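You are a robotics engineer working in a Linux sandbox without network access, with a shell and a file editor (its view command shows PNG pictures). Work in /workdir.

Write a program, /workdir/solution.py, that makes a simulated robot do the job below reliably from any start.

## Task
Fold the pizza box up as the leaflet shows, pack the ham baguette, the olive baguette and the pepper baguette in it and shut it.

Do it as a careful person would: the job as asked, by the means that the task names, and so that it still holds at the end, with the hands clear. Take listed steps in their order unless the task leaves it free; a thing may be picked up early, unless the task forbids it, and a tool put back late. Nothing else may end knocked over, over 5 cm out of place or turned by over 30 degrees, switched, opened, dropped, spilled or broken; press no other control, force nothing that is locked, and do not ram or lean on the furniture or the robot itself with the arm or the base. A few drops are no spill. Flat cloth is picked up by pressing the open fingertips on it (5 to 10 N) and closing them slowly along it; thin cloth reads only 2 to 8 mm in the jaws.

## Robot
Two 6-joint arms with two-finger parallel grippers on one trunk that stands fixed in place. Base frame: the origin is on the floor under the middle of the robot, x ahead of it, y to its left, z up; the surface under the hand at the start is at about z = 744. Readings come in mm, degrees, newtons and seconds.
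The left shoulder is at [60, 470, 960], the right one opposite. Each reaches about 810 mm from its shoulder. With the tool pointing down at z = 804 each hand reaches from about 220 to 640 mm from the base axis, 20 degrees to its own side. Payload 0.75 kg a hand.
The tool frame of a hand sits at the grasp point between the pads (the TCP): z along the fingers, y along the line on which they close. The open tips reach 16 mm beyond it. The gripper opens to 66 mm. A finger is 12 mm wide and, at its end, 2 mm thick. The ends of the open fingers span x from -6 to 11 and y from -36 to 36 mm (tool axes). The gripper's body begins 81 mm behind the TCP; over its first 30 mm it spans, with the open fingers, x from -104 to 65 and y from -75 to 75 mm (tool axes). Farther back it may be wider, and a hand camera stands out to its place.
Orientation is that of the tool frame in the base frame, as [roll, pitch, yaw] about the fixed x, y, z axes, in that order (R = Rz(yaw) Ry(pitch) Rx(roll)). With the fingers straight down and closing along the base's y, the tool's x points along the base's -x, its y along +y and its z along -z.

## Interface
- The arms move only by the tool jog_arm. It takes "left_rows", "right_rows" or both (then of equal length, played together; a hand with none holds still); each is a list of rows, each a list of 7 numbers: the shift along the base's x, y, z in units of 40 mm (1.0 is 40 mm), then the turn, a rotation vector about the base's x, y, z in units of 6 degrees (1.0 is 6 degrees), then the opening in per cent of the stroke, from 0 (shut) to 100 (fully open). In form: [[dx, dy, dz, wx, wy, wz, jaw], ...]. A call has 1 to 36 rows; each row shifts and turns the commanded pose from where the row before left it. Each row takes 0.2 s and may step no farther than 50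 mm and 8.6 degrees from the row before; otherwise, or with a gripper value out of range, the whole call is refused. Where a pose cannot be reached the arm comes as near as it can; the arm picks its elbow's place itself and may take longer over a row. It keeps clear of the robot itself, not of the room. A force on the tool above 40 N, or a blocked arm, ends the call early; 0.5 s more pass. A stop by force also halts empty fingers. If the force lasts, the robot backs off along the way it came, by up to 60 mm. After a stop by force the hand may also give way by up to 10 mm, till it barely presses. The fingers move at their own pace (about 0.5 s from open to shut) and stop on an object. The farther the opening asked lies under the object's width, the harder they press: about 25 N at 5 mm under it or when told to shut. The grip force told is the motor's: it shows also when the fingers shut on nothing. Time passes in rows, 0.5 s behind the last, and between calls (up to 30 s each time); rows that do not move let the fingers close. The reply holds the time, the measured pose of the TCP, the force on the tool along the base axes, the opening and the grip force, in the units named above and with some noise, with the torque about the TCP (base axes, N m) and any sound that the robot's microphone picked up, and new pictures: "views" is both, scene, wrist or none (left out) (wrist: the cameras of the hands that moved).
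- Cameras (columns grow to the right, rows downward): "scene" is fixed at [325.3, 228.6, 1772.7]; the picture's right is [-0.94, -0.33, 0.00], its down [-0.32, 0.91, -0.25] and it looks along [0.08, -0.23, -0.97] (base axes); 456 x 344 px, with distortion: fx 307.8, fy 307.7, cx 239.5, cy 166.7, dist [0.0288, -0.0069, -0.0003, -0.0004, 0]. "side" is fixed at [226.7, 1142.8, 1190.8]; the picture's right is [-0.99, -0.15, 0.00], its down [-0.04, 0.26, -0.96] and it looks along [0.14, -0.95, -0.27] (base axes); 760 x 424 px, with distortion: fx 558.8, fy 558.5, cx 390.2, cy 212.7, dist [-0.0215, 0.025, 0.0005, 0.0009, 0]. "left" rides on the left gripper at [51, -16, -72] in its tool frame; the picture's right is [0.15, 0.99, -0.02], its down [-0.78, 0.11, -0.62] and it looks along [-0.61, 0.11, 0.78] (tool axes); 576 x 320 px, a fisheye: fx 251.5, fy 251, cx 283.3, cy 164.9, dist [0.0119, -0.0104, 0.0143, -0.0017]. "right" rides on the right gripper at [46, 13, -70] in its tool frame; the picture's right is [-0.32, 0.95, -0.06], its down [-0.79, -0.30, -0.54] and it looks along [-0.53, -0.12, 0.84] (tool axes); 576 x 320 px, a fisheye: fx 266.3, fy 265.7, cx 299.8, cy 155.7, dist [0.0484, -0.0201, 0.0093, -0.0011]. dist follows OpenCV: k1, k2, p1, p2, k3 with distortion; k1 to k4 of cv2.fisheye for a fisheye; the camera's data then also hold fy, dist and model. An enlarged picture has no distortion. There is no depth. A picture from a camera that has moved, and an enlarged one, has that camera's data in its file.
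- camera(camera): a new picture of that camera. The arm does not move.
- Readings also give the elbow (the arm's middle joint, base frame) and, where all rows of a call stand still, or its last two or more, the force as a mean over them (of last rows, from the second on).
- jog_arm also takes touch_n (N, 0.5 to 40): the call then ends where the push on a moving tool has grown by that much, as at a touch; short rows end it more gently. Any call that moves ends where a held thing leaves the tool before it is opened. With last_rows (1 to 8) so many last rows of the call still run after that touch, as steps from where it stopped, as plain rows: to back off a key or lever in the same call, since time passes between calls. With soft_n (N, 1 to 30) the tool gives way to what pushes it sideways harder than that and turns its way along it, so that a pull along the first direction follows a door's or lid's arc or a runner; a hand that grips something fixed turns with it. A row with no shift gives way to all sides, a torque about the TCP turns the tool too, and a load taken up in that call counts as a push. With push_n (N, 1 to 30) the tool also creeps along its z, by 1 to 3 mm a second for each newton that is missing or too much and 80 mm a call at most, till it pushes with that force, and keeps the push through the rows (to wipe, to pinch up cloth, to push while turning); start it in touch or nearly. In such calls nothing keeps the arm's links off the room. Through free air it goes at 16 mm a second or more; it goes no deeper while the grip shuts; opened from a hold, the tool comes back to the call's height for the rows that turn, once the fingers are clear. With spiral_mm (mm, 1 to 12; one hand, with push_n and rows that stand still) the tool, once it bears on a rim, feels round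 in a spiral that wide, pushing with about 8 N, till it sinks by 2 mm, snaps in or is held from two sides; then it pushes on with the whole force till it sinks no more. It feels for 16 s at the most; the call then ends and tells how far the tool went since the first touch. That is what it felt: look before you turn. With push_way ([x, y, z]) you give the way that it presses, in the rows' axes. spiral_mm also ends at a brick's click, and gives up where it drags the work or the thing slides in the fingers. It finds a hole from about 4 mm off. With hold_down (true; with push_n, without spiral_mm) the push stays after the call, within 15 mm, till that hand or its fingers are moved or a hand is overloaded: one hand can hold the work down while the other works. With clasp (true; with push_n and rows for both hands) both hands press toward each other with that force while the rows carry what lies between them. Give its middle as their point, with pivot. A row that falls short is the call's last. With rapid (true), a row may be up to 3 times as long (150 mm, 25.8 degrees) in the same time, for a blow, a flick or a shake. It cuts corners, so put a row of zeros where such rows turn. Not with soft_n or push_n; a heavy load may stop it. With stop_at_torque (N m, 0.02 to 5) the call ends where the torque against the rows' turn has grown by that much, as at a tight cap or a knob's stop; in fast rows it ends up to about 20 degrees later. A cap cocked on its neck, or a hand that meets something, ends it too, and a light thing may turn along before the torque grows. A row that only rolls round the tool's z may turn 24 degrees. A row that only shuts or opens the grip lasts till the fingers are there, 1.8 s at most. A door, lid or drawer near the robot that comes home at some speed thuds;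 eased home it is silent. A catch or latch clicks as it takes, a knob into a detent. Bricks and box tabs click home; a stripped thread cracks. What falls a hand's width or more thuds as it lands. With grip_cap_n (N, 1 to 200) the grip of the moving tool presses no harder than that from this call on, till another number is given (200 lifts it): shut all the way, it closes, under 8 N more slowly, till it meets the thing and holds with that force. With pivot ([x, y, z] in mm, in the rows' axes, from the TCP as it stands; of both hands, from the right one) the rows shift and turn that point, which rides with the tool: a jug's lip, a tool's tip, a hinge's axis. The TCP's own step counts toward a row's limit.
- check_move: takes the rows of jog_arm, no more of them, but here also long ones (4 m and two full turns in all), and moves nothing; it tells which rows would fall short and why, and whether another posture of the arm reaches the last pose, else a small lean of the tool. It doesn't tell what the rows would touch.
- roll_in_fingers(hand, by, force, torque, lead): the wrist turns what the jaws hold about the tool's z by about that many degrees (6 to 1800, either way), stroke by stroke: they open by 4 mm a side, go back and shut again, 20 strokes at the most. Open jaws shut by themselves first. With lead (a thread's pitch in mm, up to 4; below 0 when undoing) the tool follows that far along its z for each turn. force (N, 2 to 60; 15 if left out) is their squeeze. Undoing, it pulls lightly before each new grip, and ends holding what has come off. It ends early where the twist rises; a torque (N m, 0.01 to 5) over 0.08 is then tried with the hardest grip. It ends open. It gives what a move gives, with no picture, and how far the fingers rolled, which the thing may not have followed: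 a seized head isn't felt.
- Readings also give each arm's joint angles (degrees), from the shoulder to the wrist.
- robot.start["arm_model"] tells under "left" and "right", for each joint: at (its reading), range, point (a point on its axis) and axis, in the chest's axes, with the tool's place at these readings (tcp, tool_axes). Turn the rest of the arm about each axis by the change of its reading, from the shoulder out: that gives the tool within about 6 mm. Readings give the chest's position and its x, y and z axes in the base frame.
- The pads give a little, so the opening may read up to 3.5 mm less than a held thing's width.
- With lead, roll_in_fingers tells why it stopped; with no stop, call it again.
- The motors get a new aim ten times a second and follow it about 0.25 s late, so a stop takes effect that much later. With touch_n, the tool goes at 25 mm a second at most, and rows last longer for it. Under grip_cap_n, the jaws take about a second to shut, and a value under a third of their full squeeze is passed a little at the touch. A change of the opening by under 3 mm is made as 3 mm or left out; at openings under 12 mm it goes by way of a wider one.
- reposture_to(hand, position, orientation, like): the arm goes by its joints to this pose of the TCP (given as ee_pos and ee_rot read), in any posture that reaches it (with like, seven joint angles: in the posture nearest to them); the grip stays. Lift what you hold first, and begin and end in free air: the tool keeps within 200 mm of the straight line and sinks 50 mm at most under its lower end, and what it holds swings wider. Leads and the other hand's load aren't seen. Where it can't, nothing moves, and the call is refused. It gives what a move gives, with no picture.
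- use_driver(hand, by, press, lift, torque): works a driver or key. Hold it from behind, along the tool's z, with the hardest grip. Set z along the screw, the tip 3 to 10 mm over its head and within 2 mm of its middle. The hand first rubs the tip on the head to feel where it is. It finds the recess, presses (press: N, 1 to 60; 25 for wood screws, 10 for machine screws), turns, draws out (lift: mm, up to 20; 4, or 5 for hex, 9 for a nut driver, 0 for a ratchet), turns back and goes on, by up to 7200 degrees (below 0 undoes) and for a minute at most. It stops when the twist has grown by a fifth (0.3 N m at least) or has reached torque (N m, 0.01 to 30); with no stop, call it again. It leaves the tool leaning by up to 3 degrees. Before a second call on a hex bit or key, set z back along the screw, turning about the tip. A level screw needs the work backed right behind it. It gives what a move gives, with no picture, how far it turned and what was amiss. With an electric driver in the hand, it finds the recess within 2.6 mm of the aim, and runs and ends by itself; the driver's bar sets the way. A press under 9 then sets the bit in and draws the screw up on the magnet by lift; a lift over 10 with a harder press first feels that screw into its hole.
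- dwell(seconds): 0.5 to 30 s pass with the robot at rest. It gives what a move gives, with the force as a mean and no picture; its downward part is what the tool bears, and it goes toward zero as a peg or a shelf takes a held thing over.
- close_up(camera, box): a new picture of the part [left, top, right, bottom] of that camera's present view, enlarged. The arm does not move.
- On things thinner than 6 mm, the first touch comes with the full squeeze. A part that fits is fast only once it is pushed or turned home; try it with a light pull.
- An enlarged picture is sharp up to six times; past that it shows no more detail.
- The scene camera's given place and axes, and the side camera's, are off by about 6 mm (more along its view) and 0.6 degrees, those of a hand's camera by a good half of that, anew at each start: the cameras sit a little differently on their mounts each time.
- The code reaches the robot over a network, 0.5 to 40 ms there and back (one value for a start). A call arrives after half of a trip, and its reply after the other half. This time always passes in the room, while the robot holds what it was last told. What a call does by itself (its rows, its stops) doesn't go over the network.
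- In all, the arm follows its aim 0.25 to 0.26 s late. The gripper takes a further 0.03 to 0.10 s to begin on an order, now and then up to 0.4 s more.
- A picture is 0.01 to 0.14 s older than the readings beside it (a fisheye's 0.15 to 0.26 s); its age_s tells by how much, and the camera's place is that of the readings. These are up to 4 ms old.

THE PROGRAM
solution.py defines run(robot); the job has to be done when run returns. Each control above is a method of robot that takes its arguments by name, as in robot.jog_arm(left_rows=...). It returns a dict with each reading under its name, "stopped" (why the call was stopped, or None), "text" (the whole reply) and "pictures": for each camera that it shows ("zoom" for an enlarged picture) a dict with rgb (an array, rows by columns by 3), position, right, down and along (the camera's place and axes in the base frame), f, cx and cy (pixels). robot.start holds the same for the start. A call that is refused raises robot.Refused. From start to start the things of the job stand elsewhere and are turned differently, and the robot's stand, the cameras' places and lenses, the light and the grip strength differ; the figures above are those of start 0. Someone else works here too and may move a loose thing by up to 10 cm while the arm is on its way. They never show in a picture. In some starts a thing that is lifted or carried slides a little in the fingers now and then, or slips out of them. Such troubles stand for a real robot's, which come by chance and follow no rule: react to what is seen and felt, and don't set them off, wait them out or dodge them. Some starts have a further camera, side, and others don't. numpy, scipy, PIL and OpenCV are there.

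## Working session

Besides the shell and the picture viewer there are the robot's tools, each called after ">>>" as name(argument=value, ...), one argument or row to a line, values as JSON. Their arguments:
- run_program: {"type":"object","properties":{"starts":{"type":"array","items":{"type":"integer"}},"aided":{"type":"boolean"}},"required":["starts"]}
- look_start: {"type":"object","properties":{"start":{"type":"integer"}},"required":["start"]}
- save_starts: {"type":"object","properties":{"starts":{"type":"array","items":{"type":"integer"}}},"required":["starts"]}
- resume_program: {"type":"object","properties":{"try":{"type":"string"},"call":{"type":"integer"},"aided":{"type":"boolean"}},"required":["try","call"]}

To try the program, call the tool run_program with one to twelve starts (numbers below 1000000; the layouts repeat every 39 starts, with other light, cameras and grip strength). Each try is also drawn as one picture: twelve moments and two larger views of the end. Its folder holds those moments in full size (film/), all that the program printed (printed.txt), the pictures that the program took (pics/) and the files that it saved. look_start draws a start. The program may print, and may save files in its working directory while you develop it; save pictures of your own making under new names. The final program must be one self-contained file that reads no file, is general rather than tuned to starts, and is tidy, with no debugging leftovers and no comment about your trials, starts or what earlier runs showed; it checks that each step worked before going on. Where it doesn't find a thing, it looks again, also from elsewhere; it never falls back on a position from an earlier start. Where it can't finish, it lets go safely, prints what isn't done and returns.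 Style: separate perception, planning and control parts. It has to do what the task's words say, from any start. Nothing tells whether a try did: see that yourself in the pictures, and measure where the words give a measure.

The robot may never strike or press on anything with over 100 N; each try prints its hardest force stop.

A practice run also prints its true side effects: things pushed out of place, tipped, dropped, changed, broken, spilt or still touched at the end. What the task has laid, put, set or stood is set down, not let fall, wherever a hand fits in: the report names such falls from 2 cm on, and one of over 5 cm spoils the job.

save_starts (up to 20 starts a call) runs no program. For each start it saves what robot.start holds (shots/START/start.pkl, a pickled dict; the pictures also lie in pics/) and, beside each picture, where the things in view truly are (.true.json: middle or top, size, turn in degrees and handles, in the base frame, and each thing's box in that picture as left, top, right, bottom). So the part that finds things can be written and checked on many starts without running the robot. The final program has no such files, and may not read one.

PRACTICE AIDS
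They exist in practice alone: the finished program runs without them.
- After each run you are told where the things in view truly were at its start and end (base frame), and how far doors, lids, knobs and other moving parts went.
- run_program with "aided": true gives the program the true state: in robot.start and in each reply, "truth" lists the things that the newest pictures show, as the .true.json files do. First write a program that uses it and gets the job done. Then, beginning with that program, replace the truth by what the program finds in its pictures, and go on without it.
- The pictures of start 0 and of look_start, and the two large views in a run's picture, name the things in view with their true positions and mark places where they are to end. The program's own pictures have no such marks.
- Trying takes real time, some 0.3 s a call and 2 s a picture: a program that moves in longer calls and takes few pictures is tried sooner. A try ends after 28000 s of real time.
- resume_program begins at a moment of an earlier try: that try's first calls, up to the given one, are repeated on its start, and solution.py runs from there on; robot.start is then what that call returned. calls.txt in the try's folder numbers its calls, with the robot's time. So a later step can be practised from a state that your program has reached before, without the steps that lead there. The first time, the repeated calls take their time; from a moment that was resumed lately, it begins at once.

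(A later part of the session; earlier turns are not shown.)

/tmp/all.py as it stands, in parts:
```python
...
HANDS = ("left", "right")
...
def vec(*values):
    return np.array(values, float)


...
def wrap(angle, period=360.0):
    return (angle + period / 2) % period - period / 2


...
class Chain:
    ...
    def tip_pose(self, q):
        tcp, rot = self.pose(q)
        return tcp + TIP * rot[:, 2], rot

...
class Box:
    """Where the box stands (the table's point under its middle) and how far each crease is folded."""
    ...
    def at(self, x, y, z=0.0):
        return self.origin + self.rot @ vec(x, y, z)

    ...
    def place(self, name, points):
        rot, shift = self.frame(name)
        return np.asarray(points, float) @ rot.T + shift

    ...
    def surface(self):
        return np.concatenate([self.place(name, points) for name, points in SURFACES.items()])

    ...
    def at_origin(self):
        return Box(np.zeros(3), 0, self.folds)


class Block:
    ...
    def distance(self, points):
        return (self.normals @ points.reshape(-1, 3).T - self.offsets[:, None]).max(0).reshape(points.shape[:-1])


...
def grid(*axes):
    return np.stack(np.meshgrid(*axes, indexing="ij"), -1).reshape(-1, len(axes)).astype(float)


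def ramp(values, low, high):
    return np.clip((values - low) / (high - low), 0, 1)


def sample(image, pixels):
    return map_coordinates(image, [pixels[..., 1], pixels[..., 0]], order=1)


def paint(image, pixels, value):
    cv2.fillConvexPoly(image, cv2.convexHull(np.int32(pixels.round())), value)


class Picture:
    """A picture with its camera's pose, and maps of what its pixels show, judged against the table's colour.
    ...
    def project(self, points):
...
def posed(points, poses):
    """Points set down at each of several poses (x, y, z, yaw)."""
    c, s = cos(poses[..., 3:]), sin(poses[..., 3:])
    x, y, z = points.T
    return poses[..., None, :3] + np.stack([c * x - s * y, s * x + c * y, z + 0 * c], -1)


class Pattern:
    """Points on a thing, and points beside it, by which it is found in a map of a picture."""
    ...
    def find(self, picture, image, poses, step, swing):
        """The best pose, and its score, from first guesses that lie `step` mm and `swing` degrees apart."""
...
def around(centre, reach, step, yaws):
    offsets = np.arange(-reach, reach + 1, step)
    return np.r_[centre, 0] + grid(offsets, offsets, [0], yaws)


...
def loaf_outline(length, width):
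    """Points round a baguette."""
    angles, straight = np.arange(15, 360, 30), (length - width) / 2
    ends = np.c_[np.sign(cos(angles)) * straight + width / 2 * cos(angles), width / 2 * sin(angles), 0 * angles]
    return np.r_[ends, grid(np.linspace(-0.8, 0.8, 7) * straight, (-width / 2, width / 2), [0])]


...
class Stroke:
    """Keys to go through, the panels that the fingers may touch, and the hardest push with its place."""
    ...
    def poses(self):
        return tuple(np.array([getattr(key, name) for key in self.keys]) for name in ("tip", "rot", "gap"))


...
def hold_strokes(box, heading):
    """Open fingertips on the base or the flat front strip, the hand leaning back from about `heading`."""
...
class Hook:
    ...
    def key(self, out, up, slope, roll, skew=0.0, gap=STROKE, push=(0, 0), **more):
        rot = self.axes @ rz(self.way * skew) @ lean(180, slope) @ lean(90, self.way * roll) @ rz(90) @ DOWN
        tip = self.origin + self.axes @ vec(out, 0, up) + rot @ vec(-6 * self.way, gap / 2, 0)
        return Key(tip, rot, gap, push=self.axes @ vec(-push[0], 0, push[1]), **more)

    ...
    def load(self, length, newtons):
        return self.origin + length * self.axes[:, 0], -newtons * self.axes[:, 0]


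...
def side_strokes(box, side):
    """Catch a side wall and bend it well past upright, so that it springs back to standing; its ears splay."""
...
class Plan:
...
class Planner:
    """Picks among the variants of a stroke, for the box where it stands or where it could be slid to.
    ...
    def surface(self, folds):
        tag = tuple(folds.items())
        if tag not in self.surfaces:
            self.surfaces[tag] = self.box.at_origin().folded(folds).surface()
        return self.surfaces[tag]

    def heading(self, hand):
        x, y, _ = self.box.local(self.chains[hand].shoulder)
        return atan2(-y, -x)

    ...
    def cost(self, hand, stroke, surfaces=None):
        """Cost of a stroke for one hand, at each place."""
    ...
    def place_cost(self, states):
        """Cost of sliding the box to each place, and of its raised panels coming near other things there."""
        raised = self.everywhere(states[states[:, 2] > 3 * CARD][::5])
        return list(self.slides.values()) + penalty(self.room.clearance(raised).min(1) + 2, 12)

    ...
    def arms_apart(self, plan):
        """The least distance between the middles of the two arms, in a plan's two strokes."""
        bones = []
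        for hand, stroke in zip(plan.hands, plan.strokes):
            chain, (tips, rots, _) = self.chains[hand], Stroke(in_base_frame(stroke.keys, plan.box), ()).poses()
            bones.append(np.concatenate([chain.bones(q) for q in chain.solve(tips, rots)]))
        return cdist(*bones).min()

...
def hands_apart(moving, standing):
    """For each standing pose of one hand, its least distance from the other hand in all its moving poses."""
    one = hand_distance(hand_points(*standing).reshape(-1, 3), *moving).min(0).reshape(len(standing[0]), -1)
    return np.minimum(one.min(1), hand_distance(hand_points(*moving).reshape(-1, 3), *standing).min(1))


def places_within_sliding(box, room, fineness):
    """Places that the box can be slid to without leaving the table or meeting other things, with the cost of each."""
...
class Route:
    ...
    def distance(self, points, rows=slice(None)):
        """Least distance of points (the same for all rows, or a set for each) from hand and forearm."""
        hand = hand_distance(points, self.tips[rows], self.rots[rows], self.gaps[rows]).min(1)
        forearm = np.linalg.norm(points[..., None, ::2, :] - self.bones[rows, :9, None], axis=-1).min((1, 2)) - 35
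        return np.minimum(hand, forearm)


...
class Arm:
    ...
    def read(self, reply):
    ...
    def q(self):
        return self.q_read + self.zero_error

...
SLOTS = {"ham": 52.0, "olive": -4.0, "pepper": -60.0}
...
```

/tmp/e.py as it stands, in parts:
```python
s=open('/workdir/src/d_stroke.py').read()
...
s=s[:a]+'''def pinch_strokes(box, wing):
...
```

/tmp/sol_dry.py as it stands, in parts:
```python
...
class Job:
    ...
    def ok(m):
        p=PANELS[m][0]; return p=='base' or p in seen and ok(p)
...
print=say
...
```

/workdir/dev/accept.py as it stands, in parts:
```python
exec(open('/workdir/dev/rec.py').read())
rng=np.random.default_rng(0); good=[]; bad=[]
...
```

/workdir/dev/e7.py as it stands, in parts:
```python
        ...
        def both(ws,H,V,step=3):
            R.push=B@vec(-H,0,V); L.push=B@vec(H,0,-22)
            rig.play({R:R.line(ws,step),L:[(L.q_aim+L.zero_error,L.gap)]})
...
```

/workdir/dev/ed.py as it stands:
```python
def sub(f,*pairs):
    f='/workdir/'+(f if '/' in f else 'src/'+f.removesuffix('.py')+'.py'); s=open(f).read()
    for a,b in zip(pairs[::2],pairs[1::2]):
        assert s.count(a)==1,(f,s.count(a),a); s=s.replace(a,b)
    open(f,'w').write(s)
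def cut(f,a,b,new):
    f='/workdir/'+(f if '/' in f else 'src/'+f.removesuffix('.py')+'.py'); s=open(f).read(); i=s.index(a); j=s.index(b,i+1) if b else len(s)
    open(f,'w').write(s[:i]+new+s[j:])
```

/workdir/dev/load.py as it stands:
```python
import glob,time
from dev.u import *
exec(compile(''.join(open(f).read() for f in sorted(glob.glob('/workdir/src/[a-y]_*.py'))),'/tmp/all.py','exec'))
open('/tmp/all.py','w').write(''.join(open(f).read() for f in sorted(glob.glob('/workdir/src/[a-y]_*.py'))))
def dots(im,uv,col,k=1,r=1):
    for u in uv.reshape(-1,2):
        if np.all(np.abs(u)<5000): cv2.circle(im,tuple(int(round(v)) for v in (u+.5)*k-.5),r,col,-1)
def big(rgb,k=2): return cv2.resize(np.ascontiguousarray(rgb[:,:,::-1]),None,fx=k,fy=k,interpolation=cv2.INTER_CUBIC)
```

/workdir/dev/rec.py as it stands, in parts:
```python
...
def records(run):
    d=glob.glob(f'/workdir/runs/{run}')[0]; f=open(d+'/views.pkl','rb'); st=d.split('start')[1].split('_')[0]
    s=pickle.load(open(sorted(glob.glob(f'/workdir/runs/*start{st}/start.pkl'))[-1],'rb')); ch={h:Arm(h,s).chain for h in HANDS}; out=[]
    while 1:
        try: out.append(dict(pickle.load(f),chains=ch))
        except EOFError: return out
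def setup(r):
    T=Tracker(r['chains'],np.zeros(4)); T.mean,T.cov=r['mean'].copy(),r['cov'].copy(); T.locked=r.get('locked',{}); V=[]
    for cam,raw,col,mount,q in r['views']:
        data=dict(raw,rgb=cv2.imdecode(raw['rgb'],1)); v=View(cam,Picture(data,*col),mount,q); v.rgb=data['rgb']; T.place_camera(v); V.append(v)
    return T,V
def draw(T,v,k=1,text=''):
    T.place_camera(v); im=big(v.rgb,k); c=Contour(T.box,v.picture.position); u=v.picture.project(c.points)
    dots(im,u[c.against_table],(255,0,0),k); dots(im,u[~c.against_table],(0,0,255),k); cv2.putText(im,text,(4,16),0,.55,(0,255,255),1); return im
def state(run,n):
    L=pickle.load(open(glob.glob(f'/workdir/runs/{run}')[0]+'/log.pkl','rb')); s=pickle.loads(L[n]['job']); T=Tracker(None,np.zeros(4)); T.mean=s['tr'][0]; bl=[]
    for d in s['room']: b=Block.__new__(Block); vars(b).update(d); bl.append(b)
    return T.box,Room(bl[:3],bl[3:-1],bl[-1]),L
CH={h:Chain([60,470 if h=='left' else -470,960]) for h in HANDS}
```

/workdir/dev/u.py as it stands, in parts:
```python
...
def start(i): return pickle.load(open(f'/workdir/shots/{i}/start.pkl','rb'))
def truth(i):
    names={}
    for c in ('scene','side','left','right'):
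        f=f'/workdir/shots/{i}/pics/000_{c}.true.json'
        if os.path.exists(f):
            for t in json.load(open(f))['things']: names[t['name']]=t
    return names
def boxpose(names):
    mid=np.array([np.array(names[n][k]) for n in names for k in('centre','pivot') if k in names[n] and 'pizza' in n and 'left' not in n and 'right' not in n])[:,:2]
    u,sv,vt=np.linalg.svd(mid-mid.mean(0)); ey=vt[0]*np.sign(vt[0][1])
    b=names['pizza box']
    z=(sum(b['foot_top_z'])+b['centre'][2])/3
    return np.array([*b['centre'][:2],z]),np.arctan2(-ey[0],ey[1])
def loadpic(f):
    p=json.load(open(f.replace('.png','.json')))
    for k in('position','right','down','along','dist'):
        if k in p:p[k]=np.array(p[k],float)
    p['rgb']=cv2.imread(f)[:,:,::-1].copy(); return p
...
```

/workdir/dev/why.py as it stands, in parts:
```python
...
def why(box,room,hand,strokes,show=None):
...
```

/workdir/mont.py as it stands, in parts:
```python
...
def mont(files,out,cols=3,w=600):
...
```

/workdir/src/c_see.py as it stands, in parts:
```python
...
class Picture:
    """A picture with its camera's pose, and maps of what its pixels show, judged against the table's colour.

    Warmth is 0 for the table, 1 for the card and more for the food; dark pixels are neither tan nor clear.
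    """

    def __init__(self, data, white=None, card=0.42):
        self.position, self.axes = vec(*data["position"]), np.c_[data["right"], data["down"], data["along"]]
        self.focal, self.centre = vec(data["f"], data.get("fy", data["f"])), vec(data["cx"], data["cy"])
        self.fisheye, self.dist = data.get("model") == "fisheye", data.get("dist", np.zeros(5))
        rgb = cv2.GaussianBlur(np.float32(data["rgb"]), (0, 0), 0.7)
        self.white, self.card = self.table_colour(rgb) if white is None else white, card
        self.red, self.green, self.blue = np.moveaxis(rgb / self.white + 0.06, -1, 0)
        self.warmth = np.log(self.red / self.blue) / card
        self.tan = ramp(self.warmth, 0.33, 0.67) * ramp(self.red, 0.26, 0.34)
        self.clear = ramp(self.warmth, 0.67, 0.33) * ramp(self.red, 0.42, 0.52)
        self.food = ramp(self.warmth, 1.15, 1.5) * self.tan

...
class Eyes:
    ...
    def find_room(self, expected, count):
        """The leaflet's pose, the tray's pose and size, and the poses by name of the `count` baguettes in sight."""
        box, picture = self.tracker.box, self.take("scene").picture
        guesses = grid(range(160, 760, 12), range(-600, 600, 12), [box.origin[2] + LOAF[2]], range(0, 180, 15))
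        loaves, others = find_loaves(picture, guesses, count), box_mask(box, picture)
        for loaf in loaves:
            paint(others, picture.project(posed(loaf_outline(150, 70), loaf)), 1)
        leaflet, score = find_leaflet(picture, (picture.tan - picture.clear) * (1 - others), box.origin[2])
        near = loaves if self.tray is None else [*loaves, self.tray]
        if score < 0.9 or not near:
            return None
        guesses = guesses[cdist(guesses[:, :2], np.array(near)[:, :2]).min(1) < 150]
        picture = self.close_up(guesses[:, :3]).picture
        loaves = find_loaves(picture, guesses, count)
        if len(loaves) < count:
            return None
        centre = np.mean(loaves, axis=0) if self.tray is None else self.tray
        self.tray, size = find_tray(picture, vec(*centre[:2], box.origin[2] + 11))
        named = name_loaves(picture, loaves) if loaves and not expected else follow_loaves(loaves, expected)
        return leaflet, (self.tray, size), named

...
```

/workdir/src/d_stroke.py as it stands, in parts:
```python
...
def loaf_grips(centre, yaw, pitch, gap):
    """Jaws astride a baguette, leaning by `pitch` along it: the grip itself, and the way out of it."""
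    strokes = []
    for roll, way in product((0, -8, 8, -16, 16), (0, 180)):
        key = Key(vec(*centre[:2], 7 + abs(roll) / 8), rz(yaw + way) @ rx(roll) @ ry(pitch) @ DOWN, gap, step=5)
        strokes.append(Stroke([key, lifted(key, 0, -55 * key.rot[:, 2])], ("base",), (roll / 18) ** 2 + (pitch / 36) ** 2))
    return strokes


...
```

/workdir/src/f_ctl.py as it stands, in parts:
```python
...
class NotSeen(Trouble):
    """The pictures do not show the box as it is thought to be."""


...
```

View /tmp/m.png

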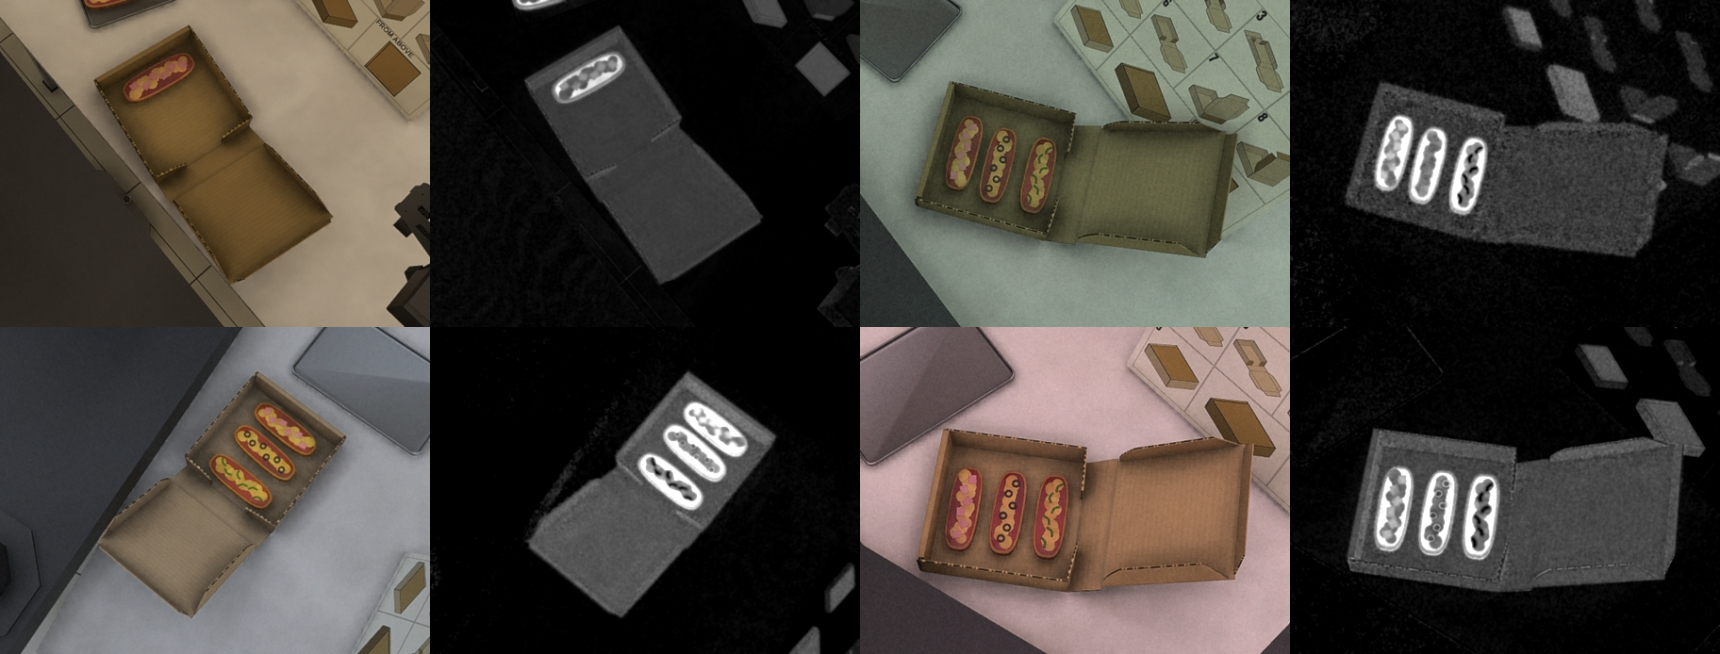

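```bash
cd /workdir && cat > /tmp/a.py <<'E'
exec(open('/workdir/dev/rec.py').read())
def maps(p):
    red=np.log(p.red/p.green)/p.card
    return p.food, ramp(red,.5,.72)*ramp(p.red,.26,.34)
def run4(p,image,g,n):
    pattern,image=Pattern(loaf_outline(112, 34), loaf_outline(138, 54)),image.copy(); o=[]
    for i in range(n):
        pose, score = pattern.find(p, image, g, 12, 15); o.append((pose,score)); paint(image, p.project(posed(pattern.points, pose)), 0)
    return o
S=[]
for i in range(39):
    p=Picture(start(i)['pictures']['scene']); t=truth(i); c,yaw=boxpose(t); b=Box(c-vec(0,0,1.6),np.degrees(yaw))
    p=Picture(start(i)['pictures']['scene'],p.white,p.card*np.percentile(sample(p.warmth,p.project(b.at(0,0)+grid(range(-70,70,10),range(-300,150,10),[0])@b.rot.T)),70))
    g=grid(range(160, 760, 12), range(-600, 600, 12), [c[2] + 14], range(0, 180, 15))
    S.append([[s for _,s in run4(p,m,g,4)] for m in maps(p)])
S=np.array(S); ok=(S[:,:,2].max(1)>.3); print(ok.sum()); print('third',np.sort(S[ok,:,2],0)[:6].T,'fourth',np.sort(S[:,:,3],0)[-4:].T)
ims=[]
for run in ('055_start3','055_start1','055_start2','055_start76','054_start13','054_start20','054_start32','054_start64'):
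    L=pickle.load(open(f'/workdir/runs/{run}/log.pkl','rb')); k=0
    for i,e in enumerate(L[:-1]):
        if e['name']=='camera' and e['kw']['camera'] in HANDS and L[i-1]['name']=='dwell':
            h=e['kw']['camera']; s=pickle.loads(e['job']); fs=sorted(glob.glob(f'/workdir/runs/{run}/pics/*_{h}.json'))
            tip,rot=CH[h].tip_pose(e['st'][h]['q']); pos=tip+rot@s['mounts'][h][0][0]; t0,r0=CH[h].tip_pose(e['st'][h]['q_read'])
            dd=[np.linalg.norm(json.load(open(f))['position']-t0-r0@s['mounts'][h][0][0]) for f in fs]
            if min(dd)>12: continue
            d=loadpic(fs[np.argmin(dd)].replace('.json','.png')); p=Picture(d,*s['colours'][h]); p.position,p.axes=pos,rot@s['mounts'][h][0][1]
            n=[n for n in SLOTS if n not in s['rest']['packed']][0]; l=s['rest']['loaves'][n]; t=e['extra'][n+' baguette']
            print(run,n[0],*[f"| {q[0]-t['centre'][0]:.1f} {q[1]-t['centre'][1]:.1f} {wrap(q[3]-t['yaw'],180):.1f} s{sc:.2f}" for m in maps(p) for q,sc in run4(p,m,around(l[:3],12,12,l[3]+vec(-15,0,15)),1)])
            if len(ims)<9 and n=='ham': ims+=[big(d['rgb'],1),*[cv2.cvtColor(np.uint8(m*255),cv2.COLOR_GRAY2BGR) for m in maps(p)]]
mont(ims,'/tmp/m.png',3,400)
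E
./py /tmp/a.py
```

```text
36
third [[0.27 0.3  0.31 0.37 0.4  0.43]
 [0.33 0.45 0.46 0.48 0.51 0.52]] fourth [[0.39 0.43 0.43 0.46]
 [0.23 0.24 0.24 0.45]]
055_start3 h | -7.6 2.5 -0.7 s0.37 | -6.9 3.6 1.7 s0.64
055_start1 h | 3.6 2.6 -0.3 s0.77 | 4.0 2.6 0.2 s0.75
055_start1 o | 3.5 1.6 0.3 s0.80 | 3.5 1.6 0.8 s0.79
055_start1 p | 3.5 3.2 0.4 s0.80 | 4.2 3.2 0.4 s0.79
055_start2 h | -5.6 -5.1 -0.2 s0.85 | -5.6 -5.1 -0.2 s0.85
055_start2 o | -3.8 -6.0 -0.2 s0.87 | -4.1 -6.4 -0.2 s0.87
055_start2 p | -3.4 -3.4 0.5 s0.84 | -3.4 -3.4 0.5 s0.79
055_start76 h | 5.6 4.4 -1.7 s0.76 | 6.0 4.4 -1.7 s0.77
055_start76 o | 5.0 2.8 -0.2 s0.76 | 5.0 3.5 -0.2 s0.79
055_start76 p | 5.1 4.6 0.0 s0.72 | 4.8 5.0 0.0 s0.77
054_start13 h | 0.1 -6.4 0.7 s0.74 | 1.2 -6.0 0.2 s0.75
054_start13 o | 3.5 -6.4 0.0 s0.72 | 4.2 -3.8 0.0 s0.77
054_start13 p | 2.9 -4.5 -0.8 s0.80 | 3.2 -4.9 -0.3 s0.76
054_start13 p | 2.6 -4.1 -0.3 s0.80 | 3.4 -3.8 0.2 s0.76
054_start20 h | 3.6 -1.2 -1.0 s0.75 | 4.0 -0.1 -0.1 s0.71
054_start20 o | 2.8 -3.2 -0.6 s0.81 | 2.8 -3.2 -0.1 s0.74
054_start20 p | 4.0 -2.9 -1.0 s0.78 | 4.4 -2.9 -0.5 s0.75
054_start32 h | -0.8 -5.1 -0.6 s0.73 | -1.9 -4.8 0.8 s0.71
054_start32 o | 3.0 -4.8 -1.0 s0.70 | 2.2 -4.8 -0.5 s0.71
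054_start32 p | -1.6 -4.8 -0.3 s0.78 | -3.5 -4.0 0.2 s0.71
054_start64 h | 1.0 4.9 0.4 s0.86 | 0.6 2.6 1.4 s0.79
054_start64 o | 1.8 6.1 0.5 s0.87 | 1.4 5.8 1.0 s0.82
054_start64 p | 1.8 5.5 0.1 s0.84 | 1.8 5.5 0.6 s0.76
```

View /tmp/m.png

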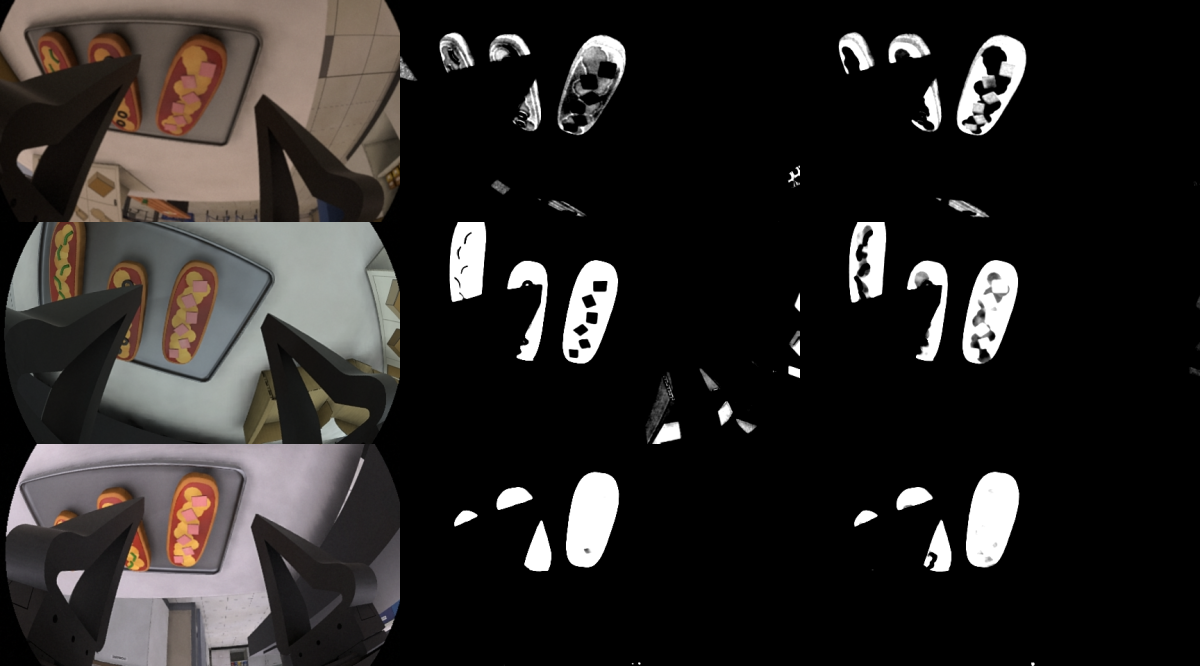

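```bash
cd /workdir && python3 - <<'E'
import sys; sys.path.insert(0,'dev')
from ed import *
sub('c_see','''        self.tan = ramp(self.warmth, 0.33, 0.67) * ramp(self.red, 0.26, 0.34)
''','''        lit = ramp(self.red, 0.26, 0.34)
        self.tan = ramp(self.warmth, 0.33, 0.67) * lit
''','''ramp(self.warmth, 1.15, 1.5) * self.tan''','''ramp(np.log(self.red / self.green) / card, 0.5, 0.72) * lit''',
'''Warmth is 0 for the table, 1 for the card and more for the food; dark pixels are neither tan nor clear.''','''Warmth is 0 for the table and 1 for the card; the food is redder. Dark pixels are none of the three.''',
'''        near = loaves if self.tray is None else [*loaves, self.tray]
''','''        near = [place[:2] for place in (*loaves, *expected.values(), self.tray) if place is not None]
''','np.array(near)[:, :2]).min(1)','near).min(1)')
E
grep -v "^  #" runs/055_start43/out.txt | cut -c1-150 | head -44; cat dev/why.py; cat dev/top2.py
```

```text
== 0 finding the things
3 see True s156/159 d 9 13 1 0 
5 room 4s 14,20,0 @514,72,21 171 h10,13,-1 o7,12,-1 p8,12,0
6 see True s150/157 d 10 13 1 0 
6 see True l99/101 d 9 13 0 -0 
6 see True r125/138 d 6 4 2 -1 
10 see True s116/118 l74/84 d 8 4 2 -0 
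14 see True s122/124 l89/90 d 9 3 1 -0 
18 see True s155/158 l136/143 d 8 3 0 0 
22 see True s138/140 l70/71 d 8 3 -0 0 
27 see True s132/134 l65/66 d 9 3 0 0 
31 see True s156/159 r97/115 d 6 2 0 -0 
36 see True s109/111 r46/47 d 7 2 -0 -0 
40 see True s144/147 r164/166 d 4 -0 -0 -0 
44 see True s142/145 r95/95 d 4 -1 -0 -0 
49 see True s97/99 r118/120 d 5 -1 -0 -0 
51 see True s156/159 d 5 -0 -0 -0 
53 room 4s 4,2,-3 1,-1,-0 171 h5,-2,-1 o4,-2,-2 p4,-2,-0
== 53 raising the sides
 plan near P=1 0.0s None
 plan far P=1 0.4s 0.7 [ 302. -198.] -12 right sc0.0 [114.  37.] hold [-50.  66.] [-0.1 -0.7]
58 see True s85/88 l22/22 r65/65 d 5 -1 -0 -0 
65 crease t114 box=298,-199,-12 Ls=140 Lfe=-9 Lbe=-9 | 4 1 5 w26 g0 p14
77 see True s64/67 l31/32 r32/33 d 5 -1 -1 -0 far:88/93 far front ear:-20/-38 far back ear:-20/-38
  fold far: 93 (20) true 93
  fold far front ear: -38 (20) true -38
  fold far back ear: -38 (8) true -38
77 see True s127/132 l31/32 r56/56 d 5 -1 -1 -0 
 plan near P=1 0.1s None
79 see True s181/187 d 5 -0 -1 -0 
81 room 4s 6,2,-0 2,-2,-0 171 h5,-2,-1 o4,-2,-2 p4,-2,-0
 plan near P=298 1.9s None
 plan near P=1890 9.8s None
Trouble in raising the sides: the hands find no room
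83 see True s182/187 d 5 -0 -1 -0 
85 room 4s 6,1,-1 2,-1,-0 171 h5,-2,-1 o4,-2,-2 p4,-2,-0
 plan near P=1 0.1s None
87 see True s181/187 d 5 -0 -1 -0 
89 room 4s 6,2,-0 2,-2,-0 171 h5,-2,-1 o4,-2,-2 p5,-2,-0
 plan near P=341 2.0s None
 plan near P=1766 8.3s None
Trouble in raising the sides: the hands find no room
91 see True s181/187 d 5 -0 -1 -0 
93 room 4s 6,2,-0 2,-2,-0 171 h5,-2,-1 o4,-2,-2 p5,-2,-0
exec(open('/workdir/dev/load.py').read())
np.set_printoptions(precision=0)
CH={h:Chain([60,470 if h=='left' else -470,960]) for h in HANDS}
FLAT=dict.fromkeys(PANELS,0.); SIDES=dict(FLAT,far=85,near=85)
TRAYF=dict(FLAT,**{k:89. for k in('far','near',*FRONT)}); EARS=dict(TRAYF,**{'far back ear':87,'near back ear':87}); OPEN=dict(EARS,back=35,flap=51,**{'far wing':92,'near wing':92})
ROOMS=pickle.load(open('/workdir/dev/rooms.pkl','rb'))
def box_of(n,folds=None):
    o,a=boxpose(truth(n)); return Box(o-1.6*UP,np.degrees(a),folds)
def room_of(n,brush=0):
    t={**ROOMS[n],**truth(n)}; b=box_of(n); P4=lambda k,z=0:vec(*t[k]['centre'][:2],b.origin[2]+z,t[k]['yaw'])
    class E: pass
    j=Job.__new__(Job); j.eyes=E(); j.eyes.tracker=Tracker(CH,[*b.origin,b.yaw]); j.on_table=[]; j.brush=brush
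    j.furnish(P4('leaflet'),(P4('baking tray'),vec(*t['baking tray']['size'][:2],28)),{k:P4(k+' baguette',16) for k in SLOTS}); j.room.loaves=j.loaves; return j.room
def why(box,room,hand,strokes,show=None):
    P=Planner(CH,room,box); rows=[]
    for i,s in enumerate(strokes):
        tips,rots,gaps=s.poses(); q=CH[hand].solve(P.everywhere(tips)[0],box.rot@rots); pts=hand_points(tips,rots,gaps)
        sf=np.array([P.surface(k.folds) for k in s.keys]); card=np.where(sf[...,2]>CARD,hand_distance(sf,tips,rots,gaps,spared_points(s.touches)),999).min(1)
        w=box.origin+pts@box.rot.T
        rows.append((min(np.nan_to_num(np.minimum(q-JOINT_LOW,JOINT_HIGH-q),nan=-99).min(),room.clearance(w).min()-5,card.min()-3),i,np.c_[q,tips,gaps,card,pts[:,8:,2].min(1),room.clearance(w).min(1),room.inset(w[:,:4]).min(1)],posture_cost(q),P.cost(hand,s)))
    r=max(rows,key=lambda r:r[0]) if show is None else rows[show]
    print('variant',r[1],'margin',round(r[0]),r[3],r[4],'| q, tip, gap, card, floor, room, inset'); print(np.nan_to_num(r[2],nan=999).round().astype(int))
def costmap(make,folds,yaw=0,room=None,xs=range(280,481,25),ys=range(100,-251,-35),z=742,holds=hold_strokes):
    room=room or Room(platform_blocks(742),hull_block(rectangle(vec(4000,4000,0)))); st=make(Box(np.zeros(3),0,folds)); print('yaw',yaw,'y:',*ys)
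    for x in xs:
        ps=[Planner(CH,room,Box(vec(x,y,z),yaw,folds)).with_holder(st,holds) for y in ys]
        print(x,*[f'{p.cost:4.1f}{p.hands[0][0]}' if p.box else '  -  ' for p in ps])
exec(open('/workdir/dev/load.py').read())
R=pickle.load(open('/workdir/dev/rooms.pkl','rb')); ims=[]
for i in map(int,sys.argv[1:]):
    s=start(i); t=truth(i); o,a=boxpose(t); k=3.
    im=rect(s['pictures']['scene'],[900,500,o[2]],[0,-k,0],[-k,0,0],430,300)
    px=lambda P:np.int32(np.c_[(500-P[:,1])/k,(900-P[:,0])/k].round())
    for n in('leaflet','baking tray'):
        l=t.get(n,R[i][n]); cv2.polylines(im,[cv2.convexHull(px(posed(rectangle(vec(*l['size'])),vec(*l['centre'],l['yaw']))))],True,(0,0,255))
    B=Box(o,np.degrees(a))
    for n,p in PANELS.items(): cv2.polylines(im,[px(B.place(n,p[3]))],True,(255,0,0))
    cv2.polylines(im,[px(np.array([[172,500],[172,-800]]))],False,(0,255,255))
    for x in range(200,900,100):
        for y in range(-700,500,100): cv2.circle(im,tuple(px(np.array([[x,y]]))[0].tolist()),2 if y==0 or x==400 else 1,(0,255,0),-1)
    cv2.putText(im,f'{i} {o[:2].round()} {np.degrees(a):.0f}',(4,14),0,.5,(0,255,255)); ims.append(im)
mont(ims,'/tmp/m.png',3,560)
```

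```bash
cd /workdir && grep -v "^  #" runs/055_start43/out.txt | grep -v " see " | cut -c1-150 | tail -22; ./py dev/top2.py 4; cp /tmp/m.png /tmp/t.png; cat > /tmp/a.py <<'E'
exec(open('/workdir/dev/rec.py').read()); exec(open('/workdir/dev/why.py').read().split('\n',1)[1])
box,room,L=state('055_start43',-1)
print(box.origin,box.yaw)
st=side_strokes(box.at_origin(),'near')
places={Box(vec(x,y,box.origin[2]),a,box.folds):0. for x in range(330,400,6) for y in range(-260,-100,12) for a in range(-45,20,4)}
P=Planner(CH,room,box,places); sh=box.at_origin().surface()
cl=np.array([[b.distance(posed(sh,np.r_[p.origin,p.yaw])).min() for b in room.blocks] for p in places]); print('now',[round(b.distance(box.surface()).min()) for b in room.blocks])
for h in HANDS:
    c=np.min([P.cost(h,s) for s in st],0); ok=np.isfinite(c); print(h,ok.sum())
    for i in np.argsort(-np.where(ok,cl.min(1),-999))[:6]: print(P.places[i].origin[:2],P.places[i].yaw,round(c[i],1),cl[i])
im=cv2.imread('/tmp/t.png')[:,:560]; f=sorted(glob.glob('/workdir/runs/055_start43/pics/*scene.png'))[-1]
mont([im,f],'/tmp/m.png',2,700)
E
./py /tmp/a.py
```

```text
 plan near P=1919 9.7s None
Trouble in raising the sides: the hands find no room
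109 room 3s 6,0,-1 2,-2,-0 171 h6,-2,-1 o4,-2,-2 p4,-2,-0
 plan near P=1 0.0s None
113 room 3s 6,2,-1 2,-2,-0 171 h6,-2,-1 o4,-2,-2 p4,-2,-0
 plan near P=495 3.0s None
 plan near P=1925 9.8s None
Trouble in raising the sides: the hands find no room
117 room 3s 5,1,-0 2,-2,-0 171 h6,-2,-1 o4,-2,-2 p4,-2,-0
 plan near P=1 0.0s None
121 room 3s 4,-4,0 2,-2,-0 171 h6,-2,-1 o4,-2,-2 p4,-2,-0
 plan near P=495 3.1s None
 plan near P=1909 10.4s None
Trouble in raising the sides: the hands find no room
125 room 4s 6,0,-0 2,-2,-0 171 h6,-2,-1 o4,-2,-2 p5,-2,-0
 plan near P=1 0.1s None
129 room 4s 6,0,-1 2,-2,-0 171 h6,-2,-1 o4,-2,-2 p4,-2,-0
 plan near P=495 3.4s None
 plan near P=1897 10.7s None
Trouble in raising the sides: the hands find no room
133 room 3s 7,0,-1 2,-2,-0 171 h5,-3,-1 o4,-2,-2 p4,-2,-0
Not done: raising the sides, turning the front ears in, raising the front wall, locking the front wall, turning the back ears in, raising the back wal
[ 302. -199.  742.] -12.374318268290985
now [10, 58, 121, 37, 68, 95, 65]
left 904
[ 330. -212.] -45.0 2.4 [10. 41. 83. 17. 47. 98. 65.]
[ 330. -212.] -41.0 3.4 [10. 49. 88. 15. 45. 88. 67.]
[ 330. -212.] -37.0 4.4 [10. 56. 93. 15. 43. 91. 71.]
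[ 336. -212.] -41.0 2.2 [10. 54. 83. 14. 43. 90. 65.]
[ 348. -224.] -37.0 3.8 [10. 78. 75. 13. 41. 97. 70.]
[ 348. -224.] -33.0 5.0 [10. 82. 81. 13. 40. 94. 72.]
right 1591
[ 390. -260.] -13.0 0.5 [ 18. 150.  34.  15.  34. 124.  98.]
[ 372. -260.] -9.0 5.4 [ 19. 134.  32.  14.  45. 128. 102.]
[ 384. -260.] -9.0 1.8 [ 31. 145.  22.  13.  35. 128. 101.]
[ 396. -260.] -13.0 0.5 [ 24. 156.  30.  13.  35. 124.  95.]
[ 384. -260.] -13.0 1.3 [ 12. 144.  39.  14.  35. 127.  97.]
[ 378. -260.] -9.0 3.2 [ 25. 139.  27.  11.  40. 130. 100.]
```

View /tmp/m.png

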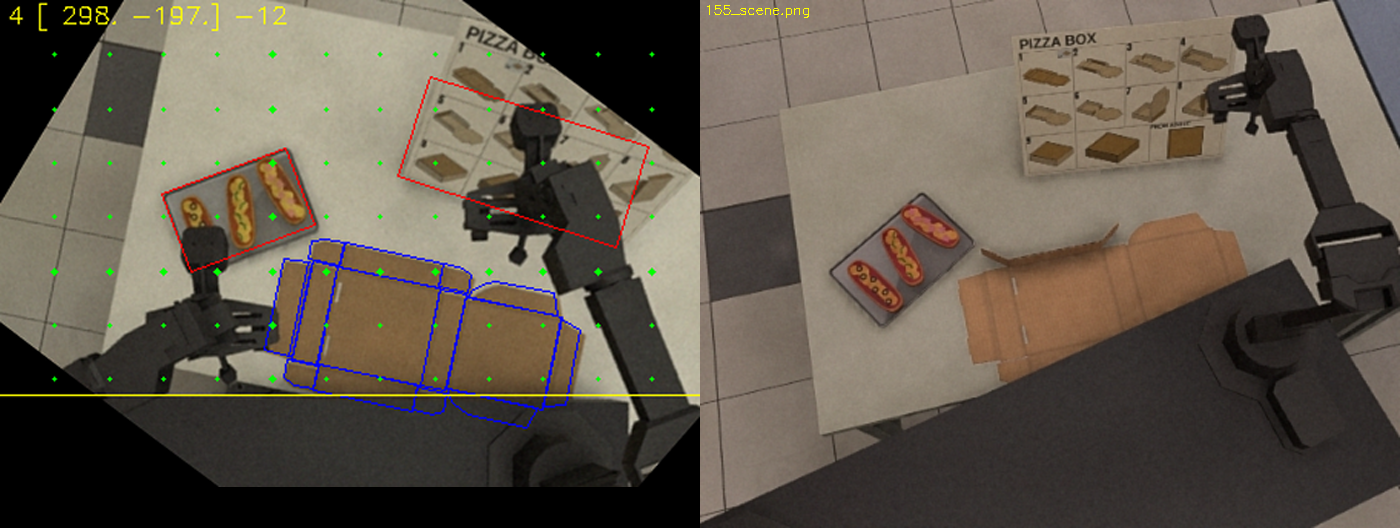

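```bash
cd /workdir && cat > /tmp/a.py <<'E'
exec(open('/workdir/dev/rec.py').read()); exec(open('/workdir/dev/why.py').read().split('\n',1)[1])
np.set_printoptions(precision=1)
box,room,L=state('055_start43',-1)
st=side_strokes(box.at_origin(),'near')
places=places_within_sliding(box,room,3); P=Planner(CH,room,box,places)
A=np.array([[*p.origin[:2],p.yaw] for p in places]); print(A.min(0),A.max(0))
for y in range(-300,-170,24):
    m=(A[:,1]>=y)&(A[:,1]<y+24); print(y,[int(A[m&(A[:,2]>=a)&(A[:,2]<a+9),0].max(initial=0)) for a in range(-45,20,9)])
states = np.unique(np.concatenate([P.surface(key.folds) for key in st[0].keys]).round(), axis=0); pc=P.place_cost(states); every=np.array([P.surface(key.folds) for key in st[0].keys[::2]])
for w,h in(HANDS,HANDS[::-1]):
    C=np.array([P.cost(w,s)+pc for s in st]); print(w,np.isfinite(C).any(0).sum(),np.isfinite(C).any(1).sum(),C.min())
    holds=hold_strokes(box.at_origin(),P.heading(h)); H=np.array([P.cost(h,x,every) for x in holds]); ok=np.isfinite(H).any(1); H=H[ok]; holds=list(compress(holds,ok))
    held=Stroke([x.keys[0] for x in holds],()).poses(); both=C.min(0)+H.min(0); print(' both',np.isfinite(both).sum(),both.min(),A[both.argmin()])
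    rows=[]
    for i in np.flatnonzero(np.isfinite(C).any(1)):
        s=st[i]; tw=np.cross(s.load[0]-held[0],s.load[1])[:,2]; ap=hands_apart(s.poses(),held); T=C[i]+H
        for j in np.flatnonzero(np.isfinite(T).any(1)&(ap>6)):
            p=T[j].argmin(); rows.append((T[j,p],*A[p],s.keys[1].tip[1],*held[0][j,:2],tw[j],ap[j],P.arms_apart(Plan(0,P.places[p],(w,h),(s,holds[j])))))
    rows=np.array(rows).reshape(-1,10); print(len(rows)); print(rows[np.argsort(rows[:,0]+np.abs(rows[:,7])/300+np.maximum(100-rows[:,9],0)/4)[:8]])
E
./py /tmp/a.py
```

```text
[ 202.3 -295.   -42.4] [446.3   9.   35.6]
-300 [434, 446, 438, 414, 386, 326, 310, 274]
-276 [430, 426, 414, 406, 378, 338, 314, 0]
-252 [394, 390, 378, 374, 374, 358, 322, 290]
-228 [362, 354, 342, 354, 378, 362, 322, 290]
-204 [330, 326, 326, 334, 366, 362, 330, 290]
-180 [306, 298, 314, 326, 342, 354, 334, 314]
left 0 0 inf
 both 0 inf [ 202.3 -295.   -39.4]
0
[]
right 164 31 2.462715701820155
 both 19 8.991427579430246 [ 382.3 -255.    -9.4]
8
[[  10.9  390.3 -271.    -9.4    0.9    0.   135.  2430.    14.   188.8]
 [  10.9  390.3 -271.    -9.4    0.9    0.   135.  2430.     6.8  188.8]
 [  13.3  390.3 -271.    -9.4    0.8    0.   135.  2430.    12.1  190.7]
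 [  13.3  390.3 -271.    -9.4    0.8    0.   135.  2430.    17.1  190.7]
 [  13.8  382.3 -255.    -9.4    0.9   25.   135.  2430.    18.9  195.5]
 [  13.8  382.3 -255.    -9.4    0.9   25.   135.  2430.    18.9  195.5]
 [  14.1  390.3 -271.    -9.4  -37.1    0.   135.  3114.    24.6  223.3]
 [  14.1  390.3 -271.    -9.4  -37.1    0.   135.  3114.    27.7  223.3]]
```

```bash
cd /workdir && cat > /tmp/a.py <<'E'
exec(open('/workdir/dev/rec.py').read())
ims=[];c=[]
for run in ('055_start43','055_start34','055_start3','055_start1','055_start2','054_start43','054_start13'):
    for r in records(run):
        for k,(cam,raw,*_) in enumerate(r['views']):
            if cam in HANDS and raw['position'][2]<880 and raw['along'][0]<-.5 and r['n']>50: c.append((raw['position'][2]+raw['position'][0]*.0,run,r,k))
    c=sorted(c,key=lambda x:x[0])[:4]
for _,run,r,k in c:
    T,V=setup(r); v=V[k]; im=big(v.rgb,2)
    for z,col in((833,(0,0,255)),(813,(0,255,0)),(793,(255,0,0)),(773,(0,255,255)),(753,(255,0,255))): dots(im,v.picture.project(grid([170],range(-600,400,25),[z])),col,2,2)
    cv2.putText(im,f'{run} {v.picture.position.round()} table {T.box.origin[2]:.0f}',(4,24),0,.8,(0,255,255),2); ims.append(im)
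mont(ims,'/tmp/m.png',2,800)
E
./py /tmp/a.py
```

```text
(no output)
```

View /tmp/m.png

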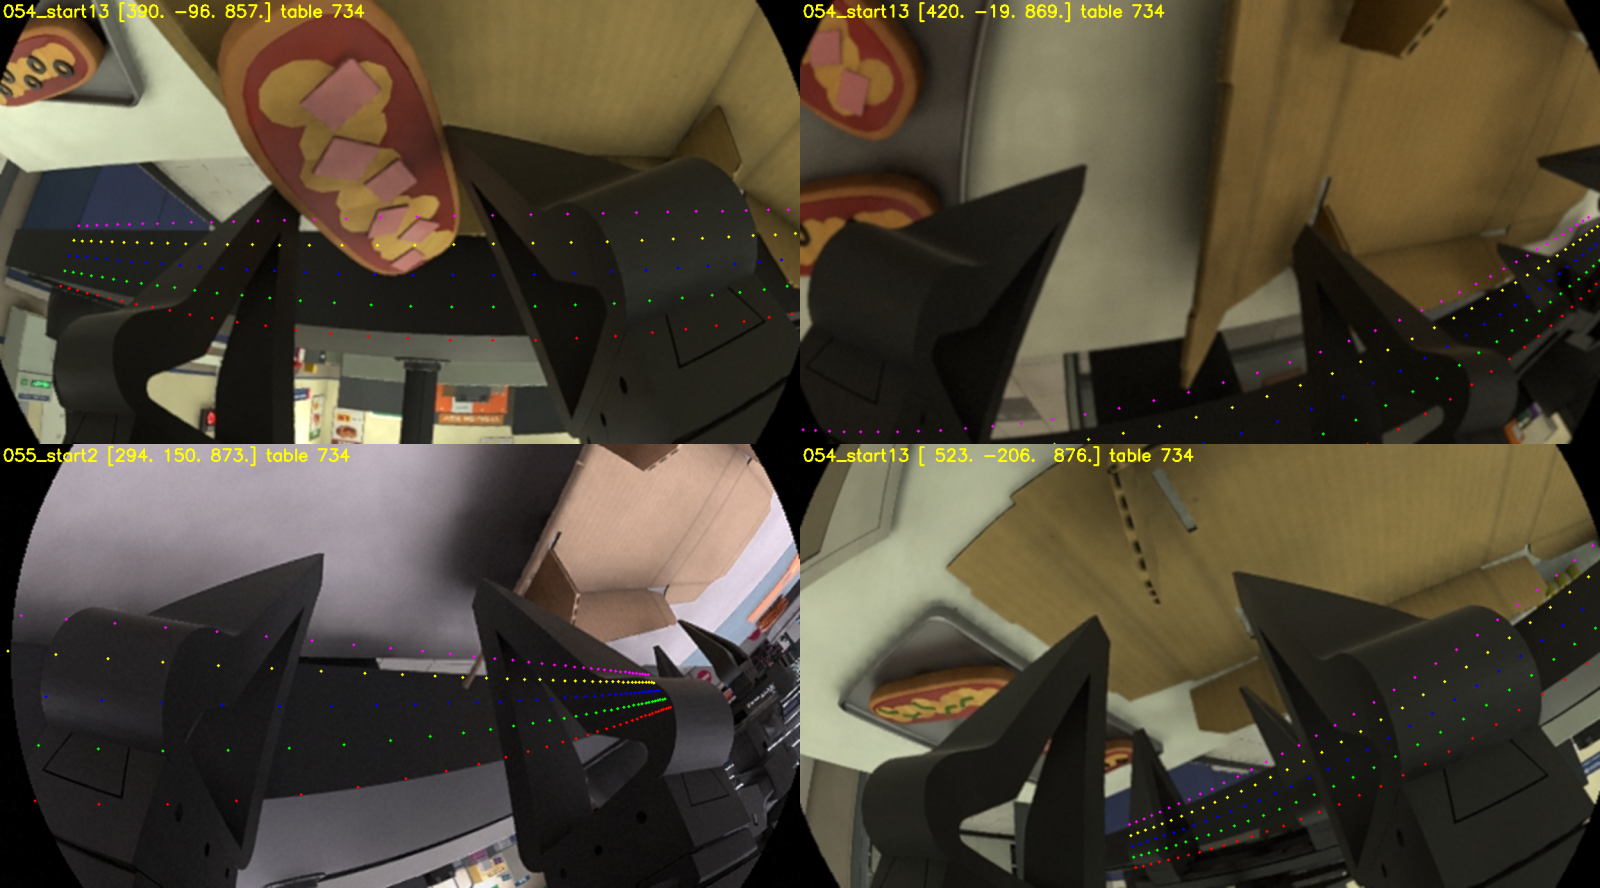

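```bash
cd /workdir && grep -c "no room" /tmp/dry/*.txt | grep -v ":0"; grep "no room" /tmp/dry/*.txt | sort | uniq -c; grep "no room" runs/05[2-5]*/out.txt | sort | uniq -c; cat dry dryall; cat dev/dry.py | head -80
```

```text
/tmp/dry/4.txt:2
      2 /tmp/dry/4.txt:Trouble in raising the sides: the hands find no room
      6 runs/052_start12/out.txt:Trouble in turning the flap in: the hands find no room
      1 runs/052_start12/out.txt:Trouble in turning the wings in: the hands find no room
      1 runs/054_start34/out.txt:Trouble in raising the sides: the hands find no room
      8 runs/054_start43/out.txt:Trouble in packing the ham baguette: the hands find no room
      2 runs/054_start43/out.txt:Trouble in raising the sides: the hands find no room
      1 runs/055_start34/out.txt:Trouble in raising the sides: the hands find no room
      7 runs/055_start43/out.txt:Trouble in raising the sides: the hands find no room
./py dev/dry.py ${S:-12} 2>&1 | tail -${T:-8} | grep -v "^ *[~^]*$"
#!/bin/bash
# dry runs on many layouts, two at a time
cd /workdir; cp solution.py /tmp/sol_dry.py; mkdir -p /tmp/dry
echo ${@:-$(seq 0 38)} | tr ' ' '\n' | SOL=/tmp/sol_dry.py OMP_NUM_THREADS=1 OPENBLAS_NUM_THREADS=1 PYTHONPATH=/workdir:$PYTHONPATH xargs -P2 -I{} sh -c 'python3 dev/dry.py {} > /tmp/dry/{}.txt 2>&1'
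for i in ${@:-$(seq 0 38)}; do echo "$i: $(grep '^ plan' /tmp/dry/$i.txt | grep -v 'P=1 ' | awk '{for(k=1;k<=NF;k++) if($k~/^P=/){printf "%s:%s ",$(k-1),$(k+2)}}')| $(grep -h 'TROUBLE\|Error\|Not done' /tmp/dry/$i.txt | tail -1) $(tail -1 /tmp/dry/$i.txt | cut -d' ' -f6-)"; done
# kinematic dry run of solution.py with perception stubbed: catches reach errors and typos
import sys,os,pickle,numpy as np,time
from dev.u import start,truth,boxpose
n=int(sys.argv[1]) if len(sys.argv)>1 else 12
os.makedirs(f'/tmp/dry/{n}',exist_ok=True); src=open(os.environ.get('SOL','/workdir/solution.py')).read(); os.chdir(f'/tmp/dry/{n}')
exec(compile(src,'/workdir/solution.py','exec'))
T=[0]; TR=truth(n%39)
for k,v in pickle.load(open('/workdir/dev/rooms.pkl','rb'))[n%39].items(): TR.setdefault(k,v)
EXTRA.update(TR); O,A=boxpose(TR); O=O-1.6*UP
class Fake:
    class Refused(Exception): pass
    def __init__(s): s.start=start(n%39)
    def __getattr__(s,k):
        def f(**kw):
            T[0]+=kw.get('seconds',0)+(k=='jog_arm')*(.5+.2*len(kw.get('left_rows',kw.get('right_rows',[]))))
            return dict(text='',time=T[0],stopped=None,pictures=dict(PICS,zoom=PICS['scene']))
        return f
PICS=start(n%39)['pictures']
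_play=Rig.play
def play(self,paths,**kw):
    kw.pop('free',None); _play(self,paths,**kw)
    for a in paths: a.q_read=a.q_aim.copy(); a.width=44 if kw.get('grip_cap_n')==GENTLE_GRIP or kw.get('carrying') else a.gap
Rig.play=play
MAX={}
_rk=Job.run_keys
def rk(self,w,keys,*a):
    _rk(self,w,keys,*a)
    for k in keys:
        for p,v in k.folds.items(): MAX[p]=max(MAX.get(p,0),v)
    TF.update({p:90 if p in('front','rim','inner') and 'inner' in MAX else 35 if p=='back' else -1 if p=='lid' else .57*v for p,v in MAX.items()})
    if 'inner' in MAX: TF.update({p:89 for p in('far','near','far front ear','near front ear')})
Job.run_keys=rk; Job.note=lambda *a:None
def upd(self,views,*a,**k):
    self.tracker.assume_folds(SHUT if MAX.get('lid',0)>85 else TF)
    return True
def fb(self):
    self.tracker=self.tracker or Tracker(self.rig.chains,[*O,np.degrees(A)]); return True
P4=lambda k,z:vec(*TR[k]['centre'][:2],O[2]+z,TR[k]['yaw'])
Eyes.update=upd; Eyes.find_box=fb; Eyes.learn_colours=lambda *a:None; Eyes.take=Eyes.close_up=Eyes.box_view=lambda s,*a:s.rig.call('camera') and None
Eyes.find_room=lambda s,e,c:(P4('leaflet',0),(P4('baking tray',0),vec(*TR['baking tray']['size'][:2],28)),{k:vec(*JOB[0].box.at(0,SLOTS[k],16),JOB[0].box.yaw) if k in JOB[0].packed else P4(k+' baguette',16) for k in SLOTS})
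Eyes.find_folds=lambda s,v,n:list(PANELS); Eyes.find_loaf=lambda s,h,l:l
_st=Job.seat_tabs
def st(self,*a): self.rig.clicks=2; _st(self,*a)
Job.seat_tabs=st
def snap(*a,**k): pass
def savelog(): pass
def jobstate(): pass
if os.path.exists('/workdir/dev/dry_more.py'): exec(open('/workdir/dev/dry_more.py').read())
try: run(Fake())
finally: builtins.print(open('out.txt').read(),end='')
builtins.print('dry end',n,len(LOG),'calls',round(T[0]),'s; cpu',round(time.process_time()))
```

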